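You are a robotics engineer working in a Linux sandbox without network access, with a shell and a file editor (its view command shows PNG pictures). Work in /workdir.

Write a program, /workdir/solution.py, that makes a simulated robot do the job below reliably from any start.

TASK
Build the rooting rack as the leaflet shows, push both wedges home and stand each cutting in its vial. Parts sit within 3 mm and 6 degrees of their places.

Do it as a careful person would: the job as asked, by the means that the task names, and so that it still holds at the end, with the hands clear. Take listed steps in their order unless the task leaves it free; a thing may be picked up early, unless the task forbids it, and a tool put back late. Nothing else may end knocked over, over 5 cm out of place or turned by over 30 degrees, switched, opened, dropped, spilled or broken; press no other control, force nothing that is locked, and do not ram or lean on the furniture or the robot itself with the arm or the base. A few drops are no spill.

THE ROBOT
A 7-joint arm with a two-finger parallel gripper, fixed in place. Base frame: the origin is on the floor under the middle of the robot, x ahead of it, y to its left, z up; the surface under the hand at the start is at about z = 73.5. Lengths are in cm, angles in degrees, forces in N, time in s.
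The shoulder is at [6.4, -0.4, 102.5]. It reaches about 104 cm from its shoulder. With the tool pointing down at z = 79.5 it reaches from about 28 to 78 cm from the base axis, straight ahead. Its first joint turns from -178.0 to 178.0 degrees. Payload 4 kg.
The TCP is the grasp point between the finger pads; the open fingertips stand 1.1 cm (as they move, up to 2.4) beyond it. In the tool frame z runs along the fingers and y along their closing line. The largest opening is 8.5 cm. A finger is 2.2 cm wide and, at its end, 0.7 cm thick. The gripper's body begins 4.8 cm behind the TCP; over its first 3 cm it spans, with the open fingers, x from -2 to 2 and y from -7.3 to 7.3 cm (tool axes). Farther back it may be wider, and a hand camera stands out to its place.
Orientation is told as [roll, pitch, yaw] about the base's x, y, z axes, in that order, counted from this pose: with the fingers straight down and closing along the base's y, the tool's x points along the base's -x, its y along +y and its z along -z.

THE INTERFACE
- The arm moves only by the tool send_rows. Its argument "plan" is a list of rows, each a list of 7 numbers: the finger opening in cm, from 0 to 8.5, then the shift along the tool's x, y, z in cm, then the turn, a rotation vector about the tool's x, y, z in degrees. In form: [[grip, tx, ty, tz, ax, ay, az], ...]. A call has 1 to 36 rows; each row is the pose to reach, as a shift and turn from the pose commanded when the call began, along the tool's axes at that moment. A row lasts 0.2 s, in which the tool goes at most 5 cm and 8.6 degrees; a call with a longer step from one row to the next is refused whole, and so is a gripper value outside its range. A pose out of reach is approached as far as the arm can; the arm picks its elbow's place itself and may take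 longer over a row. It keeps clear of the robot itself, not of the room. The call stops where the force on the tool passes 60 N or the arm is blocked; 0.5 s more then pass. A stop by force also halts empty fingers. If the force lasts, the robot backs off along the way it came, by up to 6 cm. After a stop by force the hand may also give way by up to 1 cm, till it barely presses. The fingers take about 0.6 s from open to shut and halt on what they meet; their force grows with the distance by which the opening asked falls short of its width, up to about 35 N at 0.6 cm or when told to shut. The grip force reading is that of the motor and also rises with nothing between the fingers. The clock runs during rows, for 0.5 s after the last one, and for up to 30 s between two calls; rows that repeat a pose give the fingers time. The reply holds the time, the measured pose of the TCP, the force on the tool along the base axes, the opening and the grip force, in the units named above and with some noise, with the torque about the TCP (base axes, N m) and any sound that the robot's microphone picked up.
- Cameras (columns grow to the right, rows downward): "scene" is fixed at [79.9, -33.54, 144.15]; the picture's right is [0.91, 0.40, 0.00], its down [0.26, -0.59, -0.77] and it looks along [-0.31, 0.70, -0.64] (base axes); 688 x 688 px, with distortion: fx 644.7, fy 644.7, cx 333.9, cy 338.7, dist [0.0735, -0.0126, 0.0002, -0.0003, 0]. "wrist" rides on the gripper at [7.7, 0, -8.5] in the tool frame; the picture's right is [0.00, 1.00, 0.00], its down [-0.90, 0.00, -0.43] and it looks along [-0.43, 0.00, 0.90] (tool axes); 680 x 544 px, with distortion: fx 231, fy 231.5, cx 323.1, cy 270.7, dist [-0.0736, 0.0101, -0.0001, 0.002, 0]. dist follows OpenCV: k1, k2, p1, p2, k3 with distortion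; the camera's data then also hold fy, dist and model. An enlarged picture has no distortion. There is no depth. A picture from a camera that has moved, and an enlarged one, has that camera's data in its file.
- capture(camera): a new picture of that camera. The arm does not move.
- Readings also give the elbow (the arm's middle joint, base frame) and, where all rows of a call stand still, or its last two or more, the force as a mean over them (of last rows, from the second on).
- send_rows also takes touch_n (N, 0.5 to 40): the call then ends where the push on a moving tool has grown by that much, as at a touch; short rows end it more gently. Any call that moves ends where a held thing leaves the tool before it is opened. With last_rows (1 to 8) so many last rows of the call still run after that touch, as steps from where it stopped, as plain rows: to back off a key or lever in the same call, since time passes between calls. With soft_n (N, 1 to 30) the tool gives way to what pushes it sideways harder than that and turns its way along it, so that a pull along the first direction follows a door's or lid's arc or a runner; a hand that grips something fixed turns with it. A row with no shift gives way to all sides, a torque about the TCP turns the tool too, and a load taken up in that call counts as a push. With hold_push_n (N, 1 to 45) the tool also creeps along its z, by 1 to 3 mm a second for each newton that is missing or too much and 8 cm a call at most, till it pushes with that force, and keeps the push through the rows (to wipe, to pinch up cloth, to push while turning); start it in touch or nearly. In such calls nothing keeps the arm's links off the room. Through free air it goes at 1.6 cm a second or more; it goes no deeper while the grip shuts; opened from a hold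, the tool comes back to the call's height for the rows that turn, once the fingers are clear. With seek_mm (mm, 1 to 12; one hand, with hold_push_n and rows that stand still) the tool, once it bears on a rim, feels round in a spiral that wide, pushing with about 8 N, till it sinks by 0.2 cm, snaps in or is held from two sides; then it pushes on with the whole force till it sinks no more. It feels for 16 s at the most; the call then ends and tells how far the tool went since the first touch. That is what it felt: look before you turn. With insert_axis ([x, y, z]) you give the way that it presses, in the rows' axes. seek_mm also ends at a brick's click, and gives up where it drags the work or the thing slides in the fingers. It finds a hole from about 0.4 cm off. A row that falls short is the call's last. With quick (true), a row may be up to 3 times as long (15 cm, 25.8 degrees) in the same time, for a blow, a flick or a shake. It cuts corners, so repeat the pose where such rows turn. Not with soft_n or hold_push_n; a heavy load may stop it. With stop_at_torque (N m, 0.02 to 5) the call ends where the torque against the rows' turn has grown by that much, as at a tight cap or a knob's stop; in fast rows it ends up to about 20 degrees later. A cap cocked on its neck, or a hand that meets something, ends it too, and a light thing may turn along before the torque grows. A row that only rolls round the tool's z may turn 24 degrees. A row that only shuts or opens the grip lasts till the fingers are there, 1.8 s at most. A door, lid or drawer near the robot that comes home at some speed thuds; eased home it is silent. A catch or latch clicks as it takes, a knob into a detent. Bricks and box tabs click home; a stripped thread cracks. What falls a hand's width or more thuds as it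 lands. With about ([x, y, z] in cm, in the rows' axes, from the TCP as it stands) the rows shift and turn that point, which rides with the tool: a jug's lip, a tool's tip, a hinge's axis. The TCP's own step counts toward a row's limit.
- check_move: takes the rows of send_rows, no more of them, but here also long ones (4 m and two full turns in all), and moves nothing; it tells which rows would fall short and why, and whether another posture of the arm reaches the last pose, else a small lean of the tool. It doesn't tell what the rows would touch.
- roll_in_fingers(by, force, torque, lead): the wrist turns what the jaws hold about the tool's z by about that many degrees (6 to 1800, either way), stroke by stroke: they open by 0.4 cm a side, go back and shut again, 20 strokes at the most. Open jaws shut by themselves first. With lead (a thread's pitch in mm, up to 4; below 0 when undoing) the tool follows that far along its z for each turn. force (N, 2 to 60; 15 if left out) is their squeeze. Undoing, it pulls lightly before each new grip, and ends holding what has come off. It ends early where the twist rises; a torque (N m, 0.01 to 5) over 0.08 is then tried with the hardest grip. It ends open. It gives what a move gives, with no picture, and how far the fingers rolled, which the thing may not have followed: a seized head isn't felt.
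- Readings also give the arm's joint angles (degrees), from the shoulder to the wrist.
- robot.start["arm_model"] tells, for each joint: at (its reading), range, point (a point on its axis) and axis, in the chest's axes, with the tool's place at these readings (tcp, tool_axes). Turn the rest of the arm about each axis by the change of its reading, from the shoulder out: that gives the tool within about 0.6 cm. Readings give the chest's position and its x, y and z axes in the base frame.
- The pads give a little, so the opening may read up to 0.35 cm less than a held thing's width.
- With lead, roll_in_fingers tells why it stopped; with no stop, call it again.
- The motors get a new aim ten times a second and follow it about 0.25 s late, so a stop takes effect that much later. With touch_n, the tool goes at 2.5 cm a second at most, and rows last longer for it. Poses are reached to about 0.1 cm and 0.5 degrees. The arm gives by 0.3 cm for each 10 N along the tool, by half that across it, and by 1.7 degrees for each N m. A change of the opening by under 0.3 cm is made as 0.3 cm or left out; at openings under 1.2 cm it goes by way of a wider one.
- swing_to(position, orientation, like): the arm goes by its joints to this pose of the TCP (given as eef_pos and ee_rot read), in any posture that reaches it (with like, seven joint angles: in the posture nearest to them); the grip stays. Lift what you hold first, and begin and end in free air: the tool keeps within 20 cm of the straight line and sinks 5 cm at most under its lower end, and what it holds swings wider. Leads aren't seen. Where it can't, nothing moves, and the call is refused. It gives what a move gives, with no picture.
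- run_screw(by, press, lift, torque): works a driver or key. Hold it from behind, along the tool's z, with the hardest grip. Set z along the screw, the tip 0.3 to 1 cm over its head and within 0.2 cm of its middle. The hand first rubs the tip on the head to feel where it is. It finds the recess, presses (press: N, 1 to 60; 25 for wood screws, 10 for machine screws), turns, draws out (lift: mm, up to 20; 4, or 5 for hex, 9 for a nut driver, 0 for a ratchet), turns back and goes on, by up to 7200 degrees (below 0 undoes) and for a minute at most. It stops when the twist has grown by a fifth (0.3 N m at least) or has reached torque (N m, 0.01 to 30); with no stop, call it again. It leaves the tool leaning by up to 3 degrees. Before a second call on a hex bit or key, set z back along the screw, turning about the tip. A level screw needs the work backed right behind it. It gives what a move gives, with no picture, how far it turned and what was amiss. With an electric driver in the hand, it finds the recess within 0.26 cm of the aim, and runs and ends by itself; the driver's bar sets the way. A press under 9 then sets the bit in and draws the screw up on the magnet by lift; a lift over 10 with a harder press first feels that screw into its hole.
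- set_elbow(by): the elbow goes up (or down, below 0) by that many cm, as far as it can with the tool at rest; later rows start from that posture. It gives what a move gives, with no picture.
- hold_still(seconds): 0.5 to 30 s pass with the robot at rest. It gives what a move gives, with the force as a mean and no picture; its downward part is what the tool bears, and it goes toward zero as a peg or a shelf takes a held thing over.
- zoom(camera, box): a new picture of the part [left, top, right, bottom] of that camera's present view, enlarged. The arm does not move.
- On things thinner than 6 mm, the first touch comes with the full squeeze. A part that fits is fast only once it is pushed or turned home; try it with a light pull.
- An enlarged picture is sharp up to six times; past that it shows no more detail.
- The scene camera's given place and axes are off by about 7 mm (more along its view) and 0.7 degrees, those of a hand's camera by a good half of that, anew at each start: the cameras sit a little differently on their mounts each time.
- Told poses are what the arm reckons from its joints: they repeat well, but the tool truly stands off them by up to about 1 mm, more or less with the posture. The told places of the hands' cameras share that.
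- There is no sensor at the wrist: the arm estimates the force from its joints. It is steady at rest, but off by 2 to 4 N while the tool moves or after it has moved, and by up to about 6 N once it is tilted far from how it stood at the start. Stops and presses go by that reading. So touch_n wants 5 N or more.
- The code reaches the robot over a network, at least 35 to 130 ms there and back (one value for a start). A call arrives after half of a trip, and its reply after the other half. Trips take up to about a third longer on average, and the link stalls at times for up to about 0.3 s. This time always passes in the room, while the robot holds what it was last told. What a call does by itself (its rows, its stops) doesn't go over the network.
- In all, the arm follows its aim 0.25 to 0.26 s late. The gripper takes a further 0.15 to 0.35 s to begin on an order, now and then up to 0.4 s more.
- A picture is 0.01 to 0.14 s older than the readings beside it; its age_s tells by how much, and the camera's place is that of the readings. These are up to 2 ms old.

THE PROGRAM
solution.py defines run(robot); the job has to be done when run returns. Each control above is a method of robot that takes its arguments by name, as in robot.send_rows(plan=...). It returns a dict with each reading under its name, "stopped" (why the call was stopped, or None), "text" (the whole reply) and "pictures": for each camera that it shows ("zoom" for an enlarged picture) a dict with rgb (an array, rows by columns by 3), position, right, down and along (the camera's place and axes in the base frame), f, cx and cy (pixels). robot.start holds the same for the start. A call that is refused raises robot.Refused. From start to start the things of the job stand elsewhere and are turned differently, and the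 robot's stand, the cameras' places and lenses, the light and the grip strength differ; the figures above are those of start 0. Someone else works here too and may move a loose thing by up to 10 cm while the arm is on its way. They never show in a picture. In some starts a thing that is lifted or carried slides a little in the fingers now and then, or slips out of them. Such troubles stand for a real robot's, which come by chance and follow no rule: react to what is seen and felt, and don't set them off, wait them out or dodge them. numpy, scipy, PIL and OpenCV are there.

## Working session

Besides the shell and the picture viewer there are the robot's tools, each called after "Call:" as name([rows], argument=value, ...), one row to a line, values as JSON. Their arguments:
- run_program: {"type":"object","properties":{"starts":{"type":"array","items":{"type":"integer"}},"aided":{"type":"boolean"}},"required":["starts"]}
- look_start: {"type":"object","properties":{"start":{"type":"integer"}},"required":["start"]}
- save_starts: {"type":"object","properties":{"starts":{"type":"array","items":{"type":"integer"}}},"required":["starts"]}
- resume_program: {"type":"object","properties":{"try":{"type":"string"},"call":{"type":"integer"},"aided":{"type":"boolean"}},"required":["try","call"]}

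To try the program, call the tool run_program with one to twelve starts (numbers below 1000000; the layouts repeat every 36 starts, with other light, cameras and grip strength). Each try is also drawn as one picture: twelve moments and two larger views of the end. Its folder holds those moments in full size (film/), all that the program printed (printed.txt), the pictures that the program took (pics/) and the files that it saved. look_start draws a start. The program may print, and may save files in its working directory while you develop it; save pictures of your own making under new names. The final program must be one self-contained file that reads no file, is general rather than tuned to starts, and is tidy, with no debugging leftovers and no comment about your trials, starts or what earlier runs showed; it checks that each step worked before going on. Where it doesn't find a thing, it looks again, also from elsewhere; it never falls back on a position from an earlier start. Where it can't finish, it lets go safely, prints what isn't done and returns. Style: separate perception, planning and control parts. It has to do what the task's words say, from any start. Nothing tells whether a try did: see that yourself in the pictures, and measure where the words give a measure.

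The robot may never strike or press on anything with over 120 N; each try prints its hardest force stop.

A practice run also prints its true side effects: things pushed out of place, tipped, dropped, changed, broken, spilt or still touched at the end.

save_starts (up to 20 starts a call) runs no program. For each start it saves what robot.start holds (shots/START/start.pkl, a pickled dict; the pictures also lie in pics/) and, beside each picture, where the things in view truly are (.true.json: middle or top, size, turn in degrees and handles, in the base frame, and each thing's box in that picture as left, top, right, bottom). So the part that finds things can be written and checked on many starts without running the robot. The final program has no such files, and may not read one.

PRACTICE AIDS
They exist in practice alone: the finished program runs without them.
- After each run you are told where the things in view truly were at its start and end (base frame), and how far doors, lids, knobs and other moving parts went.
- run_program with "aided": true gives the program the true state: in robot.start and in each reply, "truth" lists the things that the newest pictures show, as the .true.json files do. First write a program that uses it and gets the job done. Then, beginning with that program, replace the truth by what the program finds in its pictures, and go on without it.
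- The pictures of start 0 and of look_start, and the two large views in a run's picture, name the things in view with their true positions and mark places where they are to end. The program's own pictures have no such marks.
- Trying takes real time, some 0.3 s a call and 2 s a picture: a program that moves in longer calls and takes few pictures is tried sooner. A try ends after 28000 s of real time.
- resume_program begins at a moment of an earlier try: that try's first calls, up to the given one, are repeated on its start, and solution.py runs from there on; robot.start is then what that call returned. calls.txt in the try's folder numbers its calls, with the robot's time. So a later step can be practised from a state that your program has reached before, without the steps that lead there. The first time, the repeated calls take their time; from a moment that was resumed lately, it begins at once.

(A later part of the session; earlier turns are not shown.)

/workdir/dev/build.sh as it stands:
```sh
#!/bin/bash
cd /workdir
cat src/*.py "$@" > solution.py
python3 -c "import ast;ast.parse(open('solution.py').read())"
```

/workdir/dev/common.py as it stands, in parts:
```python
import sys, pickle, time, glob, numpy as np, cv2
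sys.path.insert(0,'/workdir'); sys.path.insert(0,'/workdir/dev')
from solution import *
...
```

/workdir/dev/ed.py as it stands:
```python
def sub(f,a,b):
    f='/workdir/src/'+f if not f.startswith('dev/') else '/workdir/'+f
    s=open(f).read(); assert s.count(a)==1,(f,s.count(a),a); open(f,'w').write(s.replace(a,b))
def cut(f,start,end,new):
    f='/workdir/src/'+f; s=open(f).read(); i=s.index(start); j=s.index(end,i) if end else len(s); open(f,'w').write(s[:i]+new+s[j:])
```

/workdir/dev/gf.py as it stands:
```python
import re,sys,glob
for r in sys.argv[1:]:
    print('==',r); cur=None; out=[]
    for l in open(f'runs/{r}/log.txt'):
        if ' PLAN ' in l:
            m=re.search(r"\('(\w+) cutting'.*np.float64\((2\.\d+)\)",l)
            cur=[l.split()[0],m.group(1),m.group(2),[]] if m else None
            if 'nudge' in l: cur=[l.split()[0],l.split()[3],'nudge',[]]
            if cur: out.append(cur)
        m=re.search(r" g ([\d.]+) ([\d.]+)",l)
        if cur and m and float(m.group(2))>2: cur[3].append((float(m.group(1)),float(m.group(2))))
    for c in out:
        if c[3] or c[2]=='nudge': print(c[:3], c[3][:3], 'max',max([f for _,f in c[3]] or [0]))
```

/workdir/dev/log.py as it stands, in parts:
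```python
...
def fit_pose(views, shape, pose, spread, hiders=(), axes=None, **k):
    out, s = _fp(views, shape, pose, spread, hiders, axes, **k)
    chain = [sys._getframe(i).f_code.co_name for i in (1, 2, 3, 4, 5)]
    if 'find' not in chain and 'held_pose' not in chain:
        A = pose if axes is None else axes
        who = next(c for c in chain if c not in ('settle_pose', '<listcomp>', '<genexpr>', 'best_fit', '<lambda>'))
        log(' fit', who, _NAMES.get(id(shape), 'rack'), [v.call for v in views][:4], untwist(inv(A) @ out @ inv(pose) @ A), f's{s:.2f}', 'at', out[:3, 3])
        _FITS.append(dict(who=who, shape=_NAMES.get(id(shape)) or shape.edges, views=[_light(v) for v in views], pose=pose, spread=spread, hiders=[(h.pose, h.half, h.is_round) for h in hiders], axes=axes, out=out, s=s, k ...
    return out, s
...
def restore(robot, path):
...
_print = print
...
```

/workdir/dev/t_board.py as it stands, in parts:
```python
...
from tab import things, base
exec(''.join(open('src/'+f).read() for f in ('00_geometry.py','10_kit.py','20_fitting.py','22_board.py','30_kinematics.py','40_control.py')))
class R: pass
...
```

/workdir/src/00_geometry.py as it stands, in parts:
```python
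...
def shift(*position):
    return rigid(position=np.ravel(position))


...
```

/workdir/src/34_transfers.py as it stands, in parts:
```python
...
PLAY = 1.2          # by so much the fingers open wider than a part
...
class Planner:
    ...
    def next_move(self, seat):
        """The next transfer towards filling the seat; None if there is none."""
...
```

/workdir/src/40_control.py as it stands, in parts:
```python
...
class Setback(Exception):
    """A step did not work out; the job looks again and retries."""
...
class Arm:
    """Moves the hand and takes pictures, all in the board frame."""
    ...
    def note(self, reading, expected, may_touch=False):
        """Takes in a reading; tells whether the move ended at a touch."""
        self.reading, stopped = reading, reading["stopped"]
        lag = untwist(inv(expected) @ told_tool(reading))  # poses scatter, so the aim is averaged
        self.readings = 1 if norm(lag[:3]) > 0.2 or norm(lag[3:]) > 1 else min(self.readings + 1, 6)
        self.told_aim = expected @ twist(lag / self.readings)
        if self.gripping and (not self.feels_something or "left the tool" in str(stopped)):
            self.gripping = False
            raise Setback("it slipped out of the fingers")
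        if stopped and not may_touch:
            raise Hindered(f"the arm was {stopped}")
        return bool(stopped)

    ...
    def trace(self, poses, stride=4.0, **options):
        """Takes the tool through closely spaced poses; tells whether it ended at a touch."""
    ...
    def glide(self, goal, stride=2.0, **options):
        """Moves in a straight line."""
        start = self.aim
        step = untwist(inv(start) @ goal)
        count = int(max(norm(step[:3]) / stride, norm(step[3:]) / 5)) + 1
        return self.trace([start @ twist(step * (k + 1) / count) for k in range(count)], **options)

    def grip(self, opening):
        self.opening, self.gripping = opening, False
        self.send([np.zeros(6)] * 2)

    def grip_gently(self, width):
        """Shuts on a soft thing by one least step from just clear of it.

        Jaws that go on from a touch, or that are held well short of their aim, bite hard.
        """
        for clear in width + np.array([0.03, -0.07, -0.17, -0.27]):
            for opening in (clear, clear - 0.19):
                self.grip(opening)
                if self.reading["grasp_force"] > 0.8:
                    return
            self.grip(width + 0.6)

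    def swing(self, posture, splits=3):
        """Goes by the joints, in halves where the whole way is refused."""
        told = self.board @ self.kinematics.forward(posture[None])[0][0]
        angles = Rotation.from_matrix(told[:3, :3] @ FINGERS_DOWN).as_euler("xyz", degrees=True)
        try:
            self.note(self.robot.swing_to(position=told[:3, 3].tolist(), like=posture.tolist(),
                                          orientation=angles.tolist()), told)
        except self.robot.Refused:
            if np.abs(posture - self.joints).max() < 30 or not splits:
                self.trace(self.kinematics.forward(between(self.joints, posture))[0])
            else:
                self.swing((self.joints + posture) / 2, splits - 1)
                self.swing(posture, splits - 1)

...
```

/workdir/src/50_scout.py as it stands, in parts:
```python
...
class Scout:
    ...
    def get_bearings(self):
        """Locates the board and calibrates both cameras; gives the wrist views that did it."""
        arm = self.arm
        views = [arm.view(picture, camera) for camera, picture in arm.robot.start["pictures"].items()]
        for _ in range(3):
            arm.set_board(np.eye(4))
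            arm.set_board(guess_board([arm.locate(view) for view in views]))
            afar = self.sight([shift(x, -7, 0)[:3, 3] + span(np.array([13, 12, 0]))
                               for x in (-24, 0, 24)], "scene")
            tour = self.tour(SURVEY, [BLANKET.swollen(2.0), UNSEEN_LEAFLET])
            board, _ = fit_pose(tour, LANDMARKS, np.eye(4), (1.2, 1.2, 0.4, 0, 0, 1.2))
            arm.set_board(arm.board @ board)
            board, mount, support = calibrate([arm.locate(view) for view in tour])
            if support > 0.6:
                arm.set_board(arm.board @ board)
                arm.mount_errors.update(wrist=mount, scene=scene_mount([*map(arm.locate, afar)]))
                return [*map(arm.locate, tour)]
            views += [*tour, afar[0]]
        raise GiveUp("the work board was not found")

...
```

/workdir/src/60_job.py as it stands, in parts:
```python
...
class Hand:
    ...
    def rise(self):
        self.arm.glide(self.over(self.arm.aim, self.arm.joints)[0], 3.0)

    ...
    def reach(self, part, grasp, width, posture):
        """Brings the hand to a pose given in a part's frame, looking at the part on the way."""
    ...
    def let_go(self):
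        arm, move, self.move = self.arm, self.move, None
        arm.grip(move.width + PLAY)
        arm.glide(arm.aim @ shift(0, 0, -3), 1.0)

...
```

```bash
cd /workdir && for r in 032 033 034 035; do echo == $r; sed -n '/^def resume/,$p' runs/${r}_start0/solution.py | tail -n +5 | grep -v "class J\|_S\['job'\]\|R = robot\|^$" | cut -c1-200; cat runs/${r}_start0/printed.txt | cut -c1-250 | head -12; done; python3 dev/gf.py $(ls runs | grep -E '^0(29|30|31)_') | cut -c1-120; grep -n "squeeze" runs/031_start0/solution.py | head -5
```

```text
== 032
def main(robot):
    def rows(plan, **k):
        r = robot.send_rows(plan=plan, **k); _print([p[0] for p in plan][-3:], plan[-1][3], '->', r['t'], r['grip_width'], r['grasp_force'], r['stopped']); return r
    for g in (3.3, 3.0, 2.7, 2.4, 2.4, 2.1, 2.1):
        rows([[g, 0, 0, 0, 0, 0, 0]])
    rows([[2.1, 0, 0, -z, 0, 0, 0] for z in (0.5, 1, 1.5, 2)])
    rows([[2.1, 0, 0, z, 0, 0, 0] for z in (0.5, 1, 1.5, 2)])
    rows([[4.1, 0, 0, 0, 0, 0, 0]])
[3.3] 0 -> 1276.2 3.32 0.1 None
[3.0] 0 -> 1277.5 3.0 0.1 None
[2.7] 0 -> 1278.7 2.24 16.7 None
[2.4] 0 -> 1279.9 2.48 3.4 None
[2.4] 0 -> 1280.6 2.48 2.6 None
[2.1] 0 -> 1282.6 2.32 5.9 None
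[2.1] 0 -> 1283.3 2.28 6.7 None
[2.1, 2.1, 2.1] -2 -> 1284.7 2.28 6.6 None
[2.1, 2.1, 2.1] 2 -> 1286.0 2.28 6.4 None
[4.1] 0 -> 1287.1 4.16 0.1 None
calls 10 real 937 t 1275.1
== 033
def main(robot):
    def rows(plan, **k):
        r = robot.send_rows(plan=plan, **k); _print([p[0] for p in plan][-3:], plan[-1][3], '->', r['t'], r['grip_width'], r['grasp_force'], r['stopped'] or ''); return r
    for g in (3.3, 3.0, 2.7, 2.7, 2.7, 2.7):
        r = rows([[g, 0, 0, 0, 0, 0, 0]])
    _print(r['text'])
    for g in (4.1, 2.1, 2.1, 4.1, 2.4, 2.4, 4.1, 2.0, 2.0, 4.1):
        rows([[g, 0, 0, 0, 0, 0, 0]])
[3.3] 0 -> 1276.2 3.32 0.1 
[3.0] 0 -> 1277.5 3.0 0.1 
[2.7] 0 -> 1278.7 2.24 16.7 
[2.7] 0 -> 1279.3 2.68 0.0 stopped in row 1: the held thing left the tool; the commanded pose is now the measured one
[2.7] 0 -> 1280.1 2.72 0.9 
[2.7] 0 -> 1280.8 2.72 0.9 
t: 1280.8
eef_pos: [45.14, 37.36, 77.34]
ee_rot: [0.2, -37.8, 102.9]
force: [-2.6, -1.1, 0.8]
mean force: [-2.63, -1.06, 0.75]
torque: [-0.12, -0.3, -0.12]
== 034
def main(robot):
    def rows(plan, **k):
        r = R.send_rows(plan=plan, **k); _print([p[0] for p in plan][-3:], plan[-1][3], '->', r['t'], r['grip_width'], r['grasp_force'], (r['stopped'] or '')[:50]); return r
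    def watch(n):
        out = []
        for _ in range(n):
            r = R.zoom(camera='wrist', box=[0, 0, 100, 80]); out.append((r.get('t'), r.get('grip_width'), r.get('grasp_force')))
        _print('   ', ' '.join(f'{t}:{w}/{f}' for t, w, f in out))
    _print(R.check_move(plan=[[4, 0, 0, 0, 0, 0, 0]]).keys())
    rows([[3.0, 0, 0, 0, 0, 0, 0]])
    rows([[2.7, 0, 0, 0, 0, 0, 0]]); watch(12)
    rows([[4.1, 0, 0, 0, 0, 0, 0]])
    rows([[1.9, 0, 0, -0.1, 0, 0, 0]]); watch(15)
    rows([[1.9, 0, 0, 0, 0, 0, 0]])
    rows([[1.9, 0, 0, 0, 0, 0, 0]])
dict_keys(['stopped', 'text', 'every row is in reach', 'pictures'])
[3.0] 0 -> 1276.3 3.0 0.1 
[2.7] 0 -> 1277.5 2.24 0.1 
    None:None/None None:None/None None:None/None None:None/None None:None/None None:None/None None:None/None None:None/None None:None/None None:None/None None:None/None None:None/None
[4.1] 0 -> 1279.3 4.08 0.0 
[1.9] -0.1 -> 1280.7 2.2 9.2 
    None:None/None None:None/None None:None/None None:None/None None:None/None None:None/None None:None/None None:None/None None:None/None None:None/None None:None/None None:None/None None:None/None None:None/None None:None/None
[1.9] 0 -> 1282.5 2.12 9.4 
[1.9] 0 -> 1283.2 2.12 9.6 
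calls 0 real 27 t 1275.1
== 035
def main(robot):
    def rows(plan, **k):
        r = R.send_rows(plan=plan, **k); _print([p[0] for p in plan][-3:], plan[-1][3], '->', r['t'], r['grip_width'], r['grasp_force'], (r['stopped'] or '')[:50]); return r
    def watch(n):
        out = []
        for _ in range(n):
            r = R.capture(camera='wrist'); out.append((r.get('t'), r.get('grip_width'), r.get('grasp_force')))
        _print('   ', ' '.join(f'{str(t)[2:]}:{w}/{f}' for t, w, f in out))
    rows([[3.0, 0, 0, -3, 0, 0, 0]]); watch(5)
    rows([[2.7, 0, 0, -0.2, 0, 0, 0]]); watch(6)
    rows([[4.1, 0, 0, 0.2, 0, 0, 0]]); watch(6)
    rows([[4.1, 0, 0, 1.5, 0, 0, 0], [4.1, 0, 0, 2.8, 0, 0, 0]])
    rows([[1.9, 0, 0, 0.2, 0, 0, 0]]); watch(14)
    rows([[1.9, 0, 0, 0, 0, 0, 0]])
    rows([[1.9, 0, 0, 0, 0, 0, 0]])
    rows([[4.1, 0, 0, 0, 0, 0, 0]])
[3.0] -3 -> 1276.3 3.0 0.1 
    ne:None/None ne:None/None ne:None/None ne:None/None ne:None/None
[2.7] -0.2 -> 1277.9 2.72 0.0 
    ne:None/None ne:None/None ne:None/None ne:None/None ne:None/None ne:None/None
[4.1] 0.2 -> 1279.5 4.12 0.1 
    ne:None/None ne:None/None ne:None/None ne:None/None ne:None/None ne:None/None
[4.1, 4.1] 2.8 -> 1280.7 4.12 0.0 
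[1.9] 0.2 -> 1282.0 2.12 17.1 
    ne:None/None ne:None/None ne:None/None ne:None/None ne:None/None ne:None/None ne:None/None ne:None/None ne:None/None ne:None/None ne:None/None ne:None/None ne:None/None ne:None/None
[1.9] 0 -> 1283.5 2.12 7.8 
[1.9] 0 -> 1284.2 2.12 8.5 
[4.1] 0 -> 1285.6 4.16 0.0 
== 029_start0
['#432', 'wedge', 'nudge'] [(0.0, 28.3), (0.0, 27.7), (0.0, 28.0)] max 28.3
['#459', 'wedge', 'nudge'] [(0.0, 24.9), (0.0, 25.2), (0.0, 25.0)] max 25.2
['#486', 'wedge', 'nudge'] [(0.0, 28.0), (0.0, 27.7), (0.0, 28.3)] max 28.3
['#510', 'wedge', 'nudge'] [(0.0, 27.5), (0.0, 27.9), (0.0, 27.7)] max 27.9
['#537', 'wedge', 'nudge'] [(0.0, 28.2), (0.0, 28.1), (0.0, 27.9)] max 28.2
== 029_start18
['#517', 'green', '2.5'] [(2.28, 9.6), (2.2, 9.3), (2.2, 9.3)] max 9.6
['#544', 'purple', '2.9'] [(2.2, 8.6), (2.2, 8.1), (2.2, 8.3)] max 8.9
['#567', 'purple', '2.9'] [(2.16, 9.7), (2.16, 9.2), (2.16, 9.7)] max 10.1
['#603', 'green', '2.9'] [(2.2, 8.8), (2.2, 9.0), (2.2, 8.4)] max 9.0
['#639', 'red', 'nudge'] [(0.0, 28.1), (0.0, 28.1), (0.0, 27.8)] max 28.4
['#672', 'red', 'nudge'] [(0.0, 28.2), (0.0, 28.0), (0.0, 28.3)] max 28.8
['#702', 'red', '2.4'] [(1.8, 16.7), (1.72, 10.2), (1.72, 10.1)] max 16.7
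['#725', 'red', '2.9'] [(2.2, 9.8), (2.2, 8.9), (2.2, 9.0)] max 9.8
['#761', 'yellow', '2.9'] [(2.16, 10.1), (2.16, 9.2), (2.16, 9.2)] max 10.1
== 029_start2
['#479', 'purple', 'nudge'] [(0.0, 29.8), (0.0, 29.9), (0.0, 30.0)] max 30.2
['#510', 'purple', '2.9'] [(2.04, 9.0)] max 9.0
== 029_start20
['#403', 'purple', '2.4'] [(1.96, 18.2), (1.76, 13.2), (1.68, 11.5)] max 18.2
['#426', 'purple', '2.9'] [(2.12, 10.5), (2.16, 8.2), (2.16, 7.8)] max 10.5
['#462', 'green', '2.4'] [(1.72, 12.1), (1.72, 10.7), (1.72, 11.0)] max 12.1
['#485', 'green', '2.9'] [(2.2, 10.1), (2.2, 9.0), (2.2, 8.9)] max 10.1
['#522', 'red', '2.9'] [(2.16, 10.4), (2.16, 9.7), (2.16, 10.3)] max 10.4
['#560', 'yellow', '2.9'] [(2.2, 10.2), (2.2, 9.5), (2.2, 9.3)] max 10.2
['#594', 'yellow', '2.9'] [(2.24, 7.3), (2.2, 8.8), (2.2, 8.8)] max 9.4
== 029_start42
['#288', 'wedge', 'nudge'] [(0.0, 27.7), (0.0, 27.2), (0.0, 27.4)] max 27.8
['#497', 'purple', '2.4'] [(1.98, 16.9), (1.75, 12.4), (1.71, 11.1)] max 16.9
['#520', 'purple', '2.9'] [(2.2, 10.6), (2.2, 9.2), (2.2, 8.8)] max 10.6
['#556', 'green', '2.9'] [(2.24, 9.7), (2.24, 8.7), (2.24, 9.7)] max 9.7
['#596', 'red', '2.4'] [(1.98, 17.8), (1.79, 11.4), (1.75, 10.3)] max 17.8
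['#633', 'red', '2.9'] [(2.28, 9.2), (2.24, 8.7), (2.24, 9.3)] max 9.3
['#703', 'red', '2.4'] [(1.79, 13.4), (1.71, 12.2), (1.71, 12.4)] max 13.4
['#743', 'red', '2.9'] [(2.28, 8.3), (2.28, 8.8), (2.28, 8.8)] max 9.0
['#780', 'yellow', '2.4'] [(1.94, 17.2), (1.75, 11.6), (1.75, 10.8)] max 17.2
== 029_start9
['#170', 'green', '2.9'] [(2.24, 9.9), (2.24, 8.9), (2.24, 9.1)] max 9.9
['#551', 'purple', '2.9'] [(2.21, 11.1), (2.24, 7.6), (2.24, 7.4)] max 11.1
['#587', 'green', '2.9'] [(2.24, 9.9), (2.24, 9.6), (2.24, 9.8)] max 9.9
['#625', 'red', '2.4'] [(1.87, 12.2), (1.79, 11.6), (1.77, 10.7)] max 12.2
['#661', 'red', '2.9'] [(2.37, 9.1), (2.24, 9.5), (2.24, 9.0)] max 9.5
['#778', 'red', '2.4'] [(1.95, 18.6), (1.77, 10.8), (1.77, 10.5)] max 18.6
== 030_start20
== 031_start0
['#663', 'purple', '2.9'] [(2.44, 7.9)] max 7.9
['#717', 'purple', 'nudge'] [(0.0, 22.1), (0.0, 22.4), (0.0, 22.1)] max 22.7
['#781', 'purple', '2.9'] [(2.44, 2.8), (2.44, 2.5), (2.44, 2.3)] max 2.8
['#822', 'purple', '2.9'] [(2.44, 2.6), (2.44, 2.5), (2.44, 2.7)] max 2.7
['#858', 'green', '2.9'] [(2.2, 26.9)] max 26.9
['#1203', 'green', '2.9'] [(2.44, 2.2)] max 2.2
== 031_start2
['#458', 'purple', 'nudge'] [(0.0, 29.7), (0.0, 29.8), (0.0, 29.9)] max 30.4
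['#489', 'purple', '2.9'] [(2.4, 8.1)] max 8.1
['#519', 'purple', 'nudge'] [(0.0, 31.1), (0.0, 31.9), (0.0, 32.2)] max 32.2
['#579', 'purple', 'nudge'] [(0.0, 32.3), (0.0, 32.5), (0.0, 31.8)] max 32.6
['#609', 'purple', 'nudge'] [(0.0, 29.2), (0.0, 28.4), (0.0, 29.2)] max 29.4
['#648', 'purple', 'nudge'] [(0.0, 25.7), (0.0, 25.4), (0.0, 26.1)] max 26.1
['#722', 'purple', 'nudge'] [(0.0, 31.4), (0.0, 31.3), (0.0, 31.5)] max 31.8
['#752', 'purple', 'nudge'] [(0.0, 32.2), (0.0, 31.9), (0.0, 32.0)] max 32.5
['#782', 'purple', '2.9'] [(2.44, 2.7), (2.44, 2.7)] max 2.7
== 031_start3
['#437', 'purple', '2.9'] [(2.4, 20.6)] max 20.6
['#468', 'purple', '2.9'] [(2.48, 2.8)] max 2.8
== 031_start4
['#486', 'purple', '2.9'] [(2.49, 5.4), (2.49, 4.0), (2.49, 4.2)] max 5.4
['#522', 'green', '2.9'] [(2.52, 4.3), (2.52, 3.5), (2.52, 4.0)] max 4.3
['#558', 'red', '2.9'] [(2.52, 3.7), (2.52, 3.1), (2.52, 3.7)] max 3.7
['#580', 'red', '2.9'] [(2.52, 4.6), (2.52, 3.4), (2.52, 4.3)] max 4.6
['#616', 'yellow', '2.9'] [(2.52, 4.8), (2.52, 4.4), (2.52, 3.9)] max 4.8
== 031_start42
['#289', 'wedge', 'nudge'] [(0.0, 24.1), (0.0, 24.2), (0.0, 24.3)] max 24.5
['#509', 'purple', '2.45'] [(2.17, 7.1), (2.09, 4.1), (2.09, 3.4)] max 7.1
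['#532', 'purple', '2.9'] [(2.55, 2.8)] max 2.8
['#565', 'purple', '2.9'] [(2.51, 3.7), (2.47, 2.9), (2.47, 3.5)] max 3.7
['#602', 'green', '2.9'] [(2.51, 4.0), (2.51, 3.5), (2.51, 3.7)] max 4.0
['#641', 'red', '2.45'] [(2.2, 10.1), (2.05, 5.2), (2.05, 3.8)] max 10.1
['#663', 'red', '2.9'] [(2.51, 3.2), (2.51, 3.7), (2.51, 3.5)] max 3.7
['#699', 'yellow', '2.45'] [(2.2, 8.1), (2.09, 4.7), (2.05, 4.0)] max 8.1
['#722', 'yellow', '2.9'] [(2.55, 3.1), (2.55, 2.8), (2.55, 3.3)] max 3.7
== 031_start5
['#584', 'purple', '2.9'] [(2.6, 3.4), (2.57, 2.8), (2.57, 2.5)] max 3.4
['#620', 'green', '2.9'] [(2.64, 3.4), (2.6, 2.7), (2.6, 2.4)] max 3.4
['#657', 'red', '2.9'] [(2.57, 4.0), (2.52, 2.8), (2.52, 3.4)] max 4.0
['#680', 'red', '2.9'] [(2.6, 3.8), (2.57, 2.4), (2.57, 2.8)] max 3.8
['#716', 'yellow', '2.9'] [(2.64, 3.7), (2.6, 2.3), (2.6, 2.5)] max 3.7
['#739', 'yellow', '2.9'] [(2.57, 4.1), (2.52, 3.3), (2.52, 3.1)] max 4.1
== 031_start7
['#448', 'purple', '2.9'] [(2.56, 4.2), (2.53, 3.0), (2.53, 2.7)] max 4.2
['#470', 'purple', '2.9'] [(2.56, 4.0), (2.53, 3.6), (2.53, 2.7)] max 4.0
['#508', 'green', '2.9'] [(2.56, 6.2), (2.53, 3.6), (2.53, 3.1)] max 6.2
['#544', 'red', '2.9'] [(2.56, 4.7), (2.53, 3.8), (2.53, 3.6)] max 4.7
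['#567', 'red', '2.9'] [(2.53, 4.4), (2.53, 3.5), (2.53, 3.6)] max 4.4
['#604', 'yellow', '2.45'] [(2.24, 7.5), (2.13, 4.3), (2.07, 3.7)] max 7.5
['#626', 'yellow', '2.9'] [(2.56, 4.3), (2.53, 3.4), (2.53, 3.8)] max 4.3
== 031_start9
['#181', 'green', '2.9'] [(2.55, 4.2), (2.52, 3.7), (2.52, 3.2)] max 4.2
['#691', 'purple', '2.9'] [(2.52, 4.8)] max 4.8
['#724', 'purple', '2.9'] [(2.52, 2.9), (2.47, 2.2)] max 2.9
['#759', 'purple', '2.9'] [(2.52, 2.5)] max 2.5
['#791', 'purple', '2.9'] [(2.52, 2.7), (2.47, 2.1), (2.47, 2.1)] max 2.7
['#812', 'purple', '2.9'] [(2.44, 2.2), (2.39, 2.1), (2.39, 2.3)] max 2.3
['#848', 'green', '2.9'] [(2.55, 6.8)] max 6.8
['#884', 'green', '2.9'] [(2.52, 5.1), (2.44, 2.4), (2.44, 2.2)] max 5.1
['#933', 'red', '2.45'] [(2.21, 8.6), (2.03, 3.2), (2.08, 4.4)] max 8.6
['#954', 'red', '2.9'] [(2.52, 4.8), (2.47, 3.5), (2.47, 3.0)] max 4.8
['#990', 'yellow', '2.9'] [(2.52, 4.6), (2.52, 3.9), (2.52, 4.3)] max 4.6
360:    def squeeze(self):
1884:        arm.grip(max(0, move.width - part.kind.squeeze))
1991:        arm.grip(LOCKED - WEDGES.squeeze)
```

```bash
cd /workdir && grep -l "broken" -r runs/0[23]*/*.txt | head; cat runs/031_start9/printed.txt; dev/lg 031_start9 691 860 | grep -v "fit \|swing" | grep "PLAN\|PRINT\|held\|n1 \|stopped\|heard" | cut -c1-150 | head -70
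```

```text
left cheek: the cheek has slid in the fingers
vial 2: the vial would not go in
vial 2: the vial has slid in the fingers
vial 2: the vial would not go in
purple cutting: it slipped out of the fingers
purple cutting: it slipped out of the fingers
purple cutting: it slipped out of the fingers
green cutting: it slipped out of the fingers
green cutting: it slipped out of the fingers
Not done: nothing
calls 1028 real 2021 t 1556.5
#691 send_ n1 t939 [13.1 -0.93 14.76] F [-1.7 2.2 -4. ] g 4.03 0.0 
#691 PLAN purple cutting ('purple cutting', ([38.19, -3.92, 1.49]), '>', ([-38.18, -5.26, 1.55]), False, (2.9), 16, 14, (0.8))
#692 send_ n1 t953 [13.1 -0.93 14.77] F [-1.7 2.3 -3.8] g 4.03 0.0 
#701 send_ n1 t974 [37.38 -3.57 3.15] F [ 1.7 1.7 -0.6] g 2.52 4.8 
#702 send_ n3 t976 [37.43 -3.58 4.62] F [-0.4 1.9 0.7] g 2.39 0.0 stopped in row 3: the held thing left the tool; the commanded pose is 
#702 PRINT purple cutting: it slipped out of the fingers
#703 send_ n1 t977 [37.43 -3.58 4.61] F [-0.4 2.1 0.5] g 4.08 0.0 
#706 send_ n1 t981 [38.33 -3.93 15.02] F [ 0.2 -0.4 -0.6] g 8.48 0.1 
#724 PLAN purple cutting ('purple cutting', ([38.2 , -4.23, 1.56]), '>', ([-38.18, -5.26, 1.55]), False, (2.9), 12, 14, (0.8))
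#725 send_ n1 t1032 [17.81 -8.94 23.05] F [-0.8 2.5 1.6] g 4.16 0.1 
#733 send_ n1 t1049 [37.29 -3.91 3.1 ] F [-0.3 1.4 -0.2] g 2.52 2.9 
#737 PRINT purple cutting: it slipped out of the fingers
#738 send_ n1 t1062 [-35.44 -3.97 16.15] F [1.5 3.9 0.2] g 4.16 0.0 
#740 send_ n1 t1064 [-36.09 -4.17 19.05] F [-1.4 2.9 0.5] g 4.11 0.0 
#741 send_ n1 t1065 [-36.09 -4.17 19.05] F [-1.3 3. 0.5] g 8.53 0.0 
#759 PLAN purple cutting ('purple cutting', ([-39.92, -1.61, 1.62]), '>', ([-38.18, -5.26, 1.55]), False, (2.9), 15, 15, (1.7))
#760 send_ n1 t1118 [-21.71 -12.01 23.97] F [-1.2 -0.8 -0.1] g 4.08 0.1 
#768 send_ n1 t1128 [-38.6 -1.88 3.32] F [-2.1 1.7 1.6] g 2.52 2.5 
#769 PRINT purple cutting: it slipped out of the fingers
#770 send_ n1 t1131 [-38.56 -1.89 4.86] F [-1.6 0.8 -0.8] g 4.16 0.1 
#773 send_ n1 t1135 [-38.53 -2.71 15.41] F [-0.9 1.8 0. ] g 8.48 0.1 
#791 PLAN purple cutting ('purple cutting', ([-39.84, -1.76, 1.6 ]), '>', ([-38.18, -5.26, 1.55]), False, (2.9), 15, 15, (1.6))
#792 send_ n1 t1186 [21.84 -8.67 22.03] F [0.2 0.2 0.5] g 4.03 0.1 
#800 send_ n1 t1206 [-38.61 -2.01 3.37] F [-2.8 0.9 -0.4] g 2.52 2.7 
#807 held CUTTING [804, 805, 807] [ 0.04 0.03 0.04 0. 0.08 -0.03] s0.73 at [-38.14 -5.21 14.02]
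#810 send_ n1 t1219 [-36.97 -5.12 3.36] F [-0.3 1.3 1.2] g 4.16 0.1 
#812 PLAN purple cutting ('purple cutting', ([-38.18, -5.26, 1.55]), '>', ([-9.6, 0. , 11.8]), True, (2.9), 36, 60, (4.6))
#813 send_ n1 t1223 [-36.82 -5.87 15.4 ] F [-1.1 1.6 -1.4] g 4.16 0.1 
#822 send_ n1 t1244 [-35.78 -3.81 2.92] F [-0.5 1.8 -0.9] g 2.44 2.2 
#830 held CUTTING [827, 828, 830] [ 0.03 -0. -0.01 -0.01 -0.07 0.01] s0.69 at [-9.68 -0.01 17.53]
#831 send_ n1 {'touch_n': 8.0} t1255 [-11.19 -0.36 19.94] F [0.9 4.3 0.4] g 2.39 1.7 
#835 held CUTTING [832, 833, 835] [ 0.03 -0. 0. -0. -0.17 0. ] s0.67 at [-9.59 0.07 17.62]
#841 held CUTTING [838, 839, 841] [ 0.01 -0.02 -0.02 0.01 0.06 -0. ] s0.64 at [-9.61 -0.06 11.81]
#842 send_ n1 t1265 [-11.19 -0.46 14.02] F [-0. 2.9 1.5] g 4.11 0.0 
#848 send_ n1 t1267 [-13.68 -1.1 16.92] F [-1.9 3.8 0.6] g 4.11 0.1 
#848 PLAN green cutting ('green cutting', ([ 11.49, -12. , 1.55]), '>', ([-3.2, 0. , 11.8]), True, (2.9), 36, 60, (4.9))
#849 send_ n1 t1268 [-13.67 -1.1 16.91] F [-2. 3.9 0.6] g 4.11 0.1 
#859 send_ n1 t1284 [ 14.04 -11.99 3.03] F [-2. 1. -0.6] g 2.55 6.8 
#860 PRINT green cutting: it slipped out of the fingers
```

```bash
cd /workdir && cat > /tmp/e3.py <<'EOF'
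import sys; sys.path.insert(0,'/workdir/dev')
from ed import *
cut('40_control.py','    def grip_gently(self, width):','    def swing(self','''    def grip_gently(self, width):
        """Shuts on a soft thing by one least step from just clear of it.

        Jaws that go on from a touch, or that are held well short of their aim, bite hard.
        """
        for clear in width + np.array([0.05, -0.03, -0.11, -0.19, -0.27]):
            self.grip(width + 0.6)
            self.grip(clear)
            self.grip(min(self.width, clear) - 0.2)
            if self.reading["grasp_force"] > 0.9:
                return

''')
cut('40_control.py','        if self.gripping and (not self.feels','        if stopped and not may_touch','''        if self.gripping and not self.feels_something:
            self.gripping = False
            raise Setback("it slipped out of the fingers")
        if self.gripping and "left the tool" in str(stopped):
            raise Setback("it stirred in the fingers")
''')
EOF
python3 /tmp/e3.py; cat > exp/g2.py <<'EOF'

def main(robot):
    job = restore(robot, '/workdir/runs/031_start0/state858.pkl'); arm, hand = job.arm, job.hand
    out = []
    _n = Arm.note
    def note(self, r, *a):
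        out.append(f"{r['grip_width']}/{r['grasp_force']}{'!' if r['stopped'] else ''}")
        with suppress(Setback): return _n(self, r, *a)
    Arm.note = note
    for seat in job.seats[-3:]:
        move = job.planner.next_move(seat)
        hand.reach(move.part, move.grasp, move.width, move.pick)
        for k in range(10):
            out.clear(); P = arm.aim
            arm.grip_gently(move.width); out.append('|')
            arm.glide(shift(1.5 * Z) @ P, 0.5)
            arm.trace([shift(4 * Z) @ P, shift(2, 0, 4) @ P, shift(2 * Z) @ P])
            arm.glide(P, 0.3)
            _print(seat.name[:3], *[o for o in out if not o.startswith('3.5')])
            arm.grip(move.width + PLAY)
        hand.rise()
EOF
dev/build.sh dev/log.py exp/g2.py
```

```text
(no output)
```

Call:
resume_program(try="031_start0", call=867)

```text
start 0: the program ran to its end; ended at 1611 s after 245 calls; force stops 0; side effects: rack cutting0 broken; picture: runs/046_start0/film.png
truly, at the start (base frame, cm): side cheek middle [37.9, 60.6, 79.6], turned -45.0 degrees; locking wedge middle [26.0, 53.2, 75.4], turned -36.0 degrees; side cheek middle [69.8, 28.7, 79.6], turned -45.0 degrees; locking wedge middle [34.3, 49.9, 75.4], turned -43.0 degrees; top rail middle [40.4, 31.2, 76.1], turned -45.0 degrees; rooting vial middle [28.7, 66.8, 79.9], turned -136.0 degrees; tradescantia cutting middle [75.2, 24.7, 75.8], turned -2.0 degrees; rooting vial middle [36.1, 83.1, 74.9], turned 136.0 degrees; pothos cutting middle [45.0, 38.3, 75.8], turned 13.0 degrees; rooting vial middle [21.6, 69.7, 79.9], turned -154.0 degrees; coleus cutting middle [64.0, 1.5, 75.8], turned 114.0 degrees; rooting vial middle [18.3, 51.0, 79.9], turned -27.0 degrees; philodendron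 cutting middle [73.7, 8.9, 75.8], turned -62.0 degrees; slate sign middle [30.9, 69.0, 76.8], turned -45.0 degrees; work board middle [47.7, 38.5, 76.6], turned -45.0 degrees; rooting rack base middle [52.8, 43.6, 75.4], turned -45.0 degrees
truly, at the end (base frame, cm): side cheek middle [62.6, 33.8, 80.2], turned -45.0 degrees; locking wedge middle [62.7, 33.7, 84.4], turned 135.0 degrees; top rail middle [52.8, 43.6, 82.9], turned -45.0 degrees; rooting vial middle [55.1, 41.3, 80.7], turned 179.0 degrees; tradescantia cutting middle [46.1, 50.3, 87.8], turned 93.0 degrees; rooting vial middle [59.6, 36.8, 80.7], turned 28.0 degrees; pothos cutting middle [45.0, 38.2, 75.8], turned 13.0 degrees; rooting vial middle [50.6, 45.9, 80.7], turned 158.0 degrees; coleus cutting middle [64.2, 1.6, 75.8], turned 114.0 degrees; rooting vial middle [46.0, 50.4, 80.7], turned -71.0 degrees; philodendron cutting middle [73.6, 8.9, 75.8], turned -62.0 degrees; slate sign middle [50.3, 41.1, 77.2], turned -45.0 degrees; work board middle [47.7, 38.5, 76.6], turned -45.0 degrees; rooting rack base middle [52.8, 43.6, 75.4], turned -45.0 degrees
gre 2.92/0.0 2.68/1.6 | 2.68/1.3 2.68/1.6 2.68/1.8
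gre 3.48/0.1 2.96/0.0 2.72/1.3 | 2.72/1.0 2.72/1.6 2.72/1.4
gre 3.0/0.1 2.76/1.5 | 2.76/1.6 2.76/0.9 2.76/1.6
gre 2.96/0.0 2.68/1.4 | 2.68/2.2 2.68/1.7 2.68/2.2
gre 3.48/0.1 3.0/0.0 2.72/1.4 | 2.72/1.3 2.72/1.1 2.72/0.9
gre 2.92/0.0 2.68/1.7 | 2.68/1.4 2.68/1.9 2.68/1.5
gre 3.48/0.2 2.96/0.1 2.72/1.2 | 2.72/0.7 2.72/0.9 2.72/0.7
gre 2.92/0.0 2.68/1.6 | 2.68/2.1 2.68/0.9 2.68/1.5
gre 3.48/0.0 2.96/0.0 2.72/1.3 | 2.72/1.2 2.72/1.0 2.72/1.0
gre 2.92/0.1 2.68/2.2 | 2.68/1.7 2.68/1.8 2.68/1.5
red 3.48/0.1 2.96/0.0 2.72/1.0 | 2.72/1.2 2.72/1.5 2.72/0.7
red 3.48/0.0 3.0/0.1 2.72/0.8 2.92/0.2 2.68/2.0 | 2.72/2.8 2.68/1.5! 2.68/1.6
red 3.48/0.1 2.96/0.0 2.72/0.8 3.48/0.1 2.88/0.0 2.68/2.0 | 2.68/1.4 2.68/1.1 2.64/1.2
red 2.96/0.1 2.72/1.8 | 2.68/1.3 2.72/1.5 2.68/1.2
red 3.48/0.0 3.0/0.1 2.72/1.1 | 2.72/0.6 2.72/0.8 2.72/1.0
red 2.92/0.0 2.68/1.7 | 2.68/1.6 2.68/1.6 2.68/1.6
red 2.96/0.0 2.72/1.7 | 2.72/2.0 2.72/1.1 2.68/1.2
red 3.48/0.1 2.96/0.1 2.72/1.6 | 2.72/0.6 2.72/0.6 2.72/1.1
red 2.92/0.1 2.68/2.0 | 2.68/1.1 2.68/1.5 2.68/1.4
red 2.96/0.0 2.72/1.4 | 2.72/1.3 2.72/1.3 2.68/1.4
yel 3.48/0.1 3.0/0.2 2.72/1.3 | 2.72/1.0 2.72/0.7 2.72/1.4
yel 2.92/0.0 2.68/2.9 | 2.68/1.4 2.68/1.2 2.68/1.6
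yel 3.48/0.1 2.96/0.1 2.72/1.2 | 2.72/1.4 2.72/1.7 2.72/2.0
yel 2.92/0.1 2.68/2.2 | 2.68/1.9 2.68/1.7 2.68/1.7
yel 3.48/0.0 2.96/0.1 2.72/2.2 | 2.72/0.8 2.72/1.2 2.72/1.2
yel 3.0/0.0 2.76/1.4 | 2.76/1.5 2.76/0.8 2.76/0.9
yel 2.96/0.1 2.72/2.3 | 2.68/1.9 2.68/1.5 2.68/1.1
yel 3.48/0.1 3.0/0.1 2.72/1.3 | 2.72/1.4 2.72/1.0 2.72/1.1
yel 2.92/0.1 2.68/2.3 | 2.68/1.5 2.68/1.7 2.68/1.3
yel 3.48/0.1 2.96/0.1 2.72/1.7 | 2.72/1.6 2.72/1.2 2.72/1.2
calls 1103 real 343 t 1611.2
```

```bash
cd /workdir && cat > /tmp/e4.py <<'EOF'
import sys; sys.path.insert(0,'/workdir/dev')
from ed import *
sub('60_job.py','''        with suppress(Setback):
            if self.move and not self.arm.gripping:
                self.let_go()
            self.rise()
''','''        arm = self.arm
        with suppress(Setback):
            if self.move and self.move.part.kind.is_soft and not arm.gripping:
                arm.grip(arm.opening - 0.22)  # so light a hold may only have faded
                arm.gripping = arm.feels_something
            if self.move and not arm.gripping:
                self.let_go()
            self.rise()
''')
EOF
python3 /tmp/e4.py; sed -i "s/'<lambda>'))/'<lambda>', 'fit'))/" dev/log.py; dev/build.sh dev/log.py
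```

```text
(no output)
```

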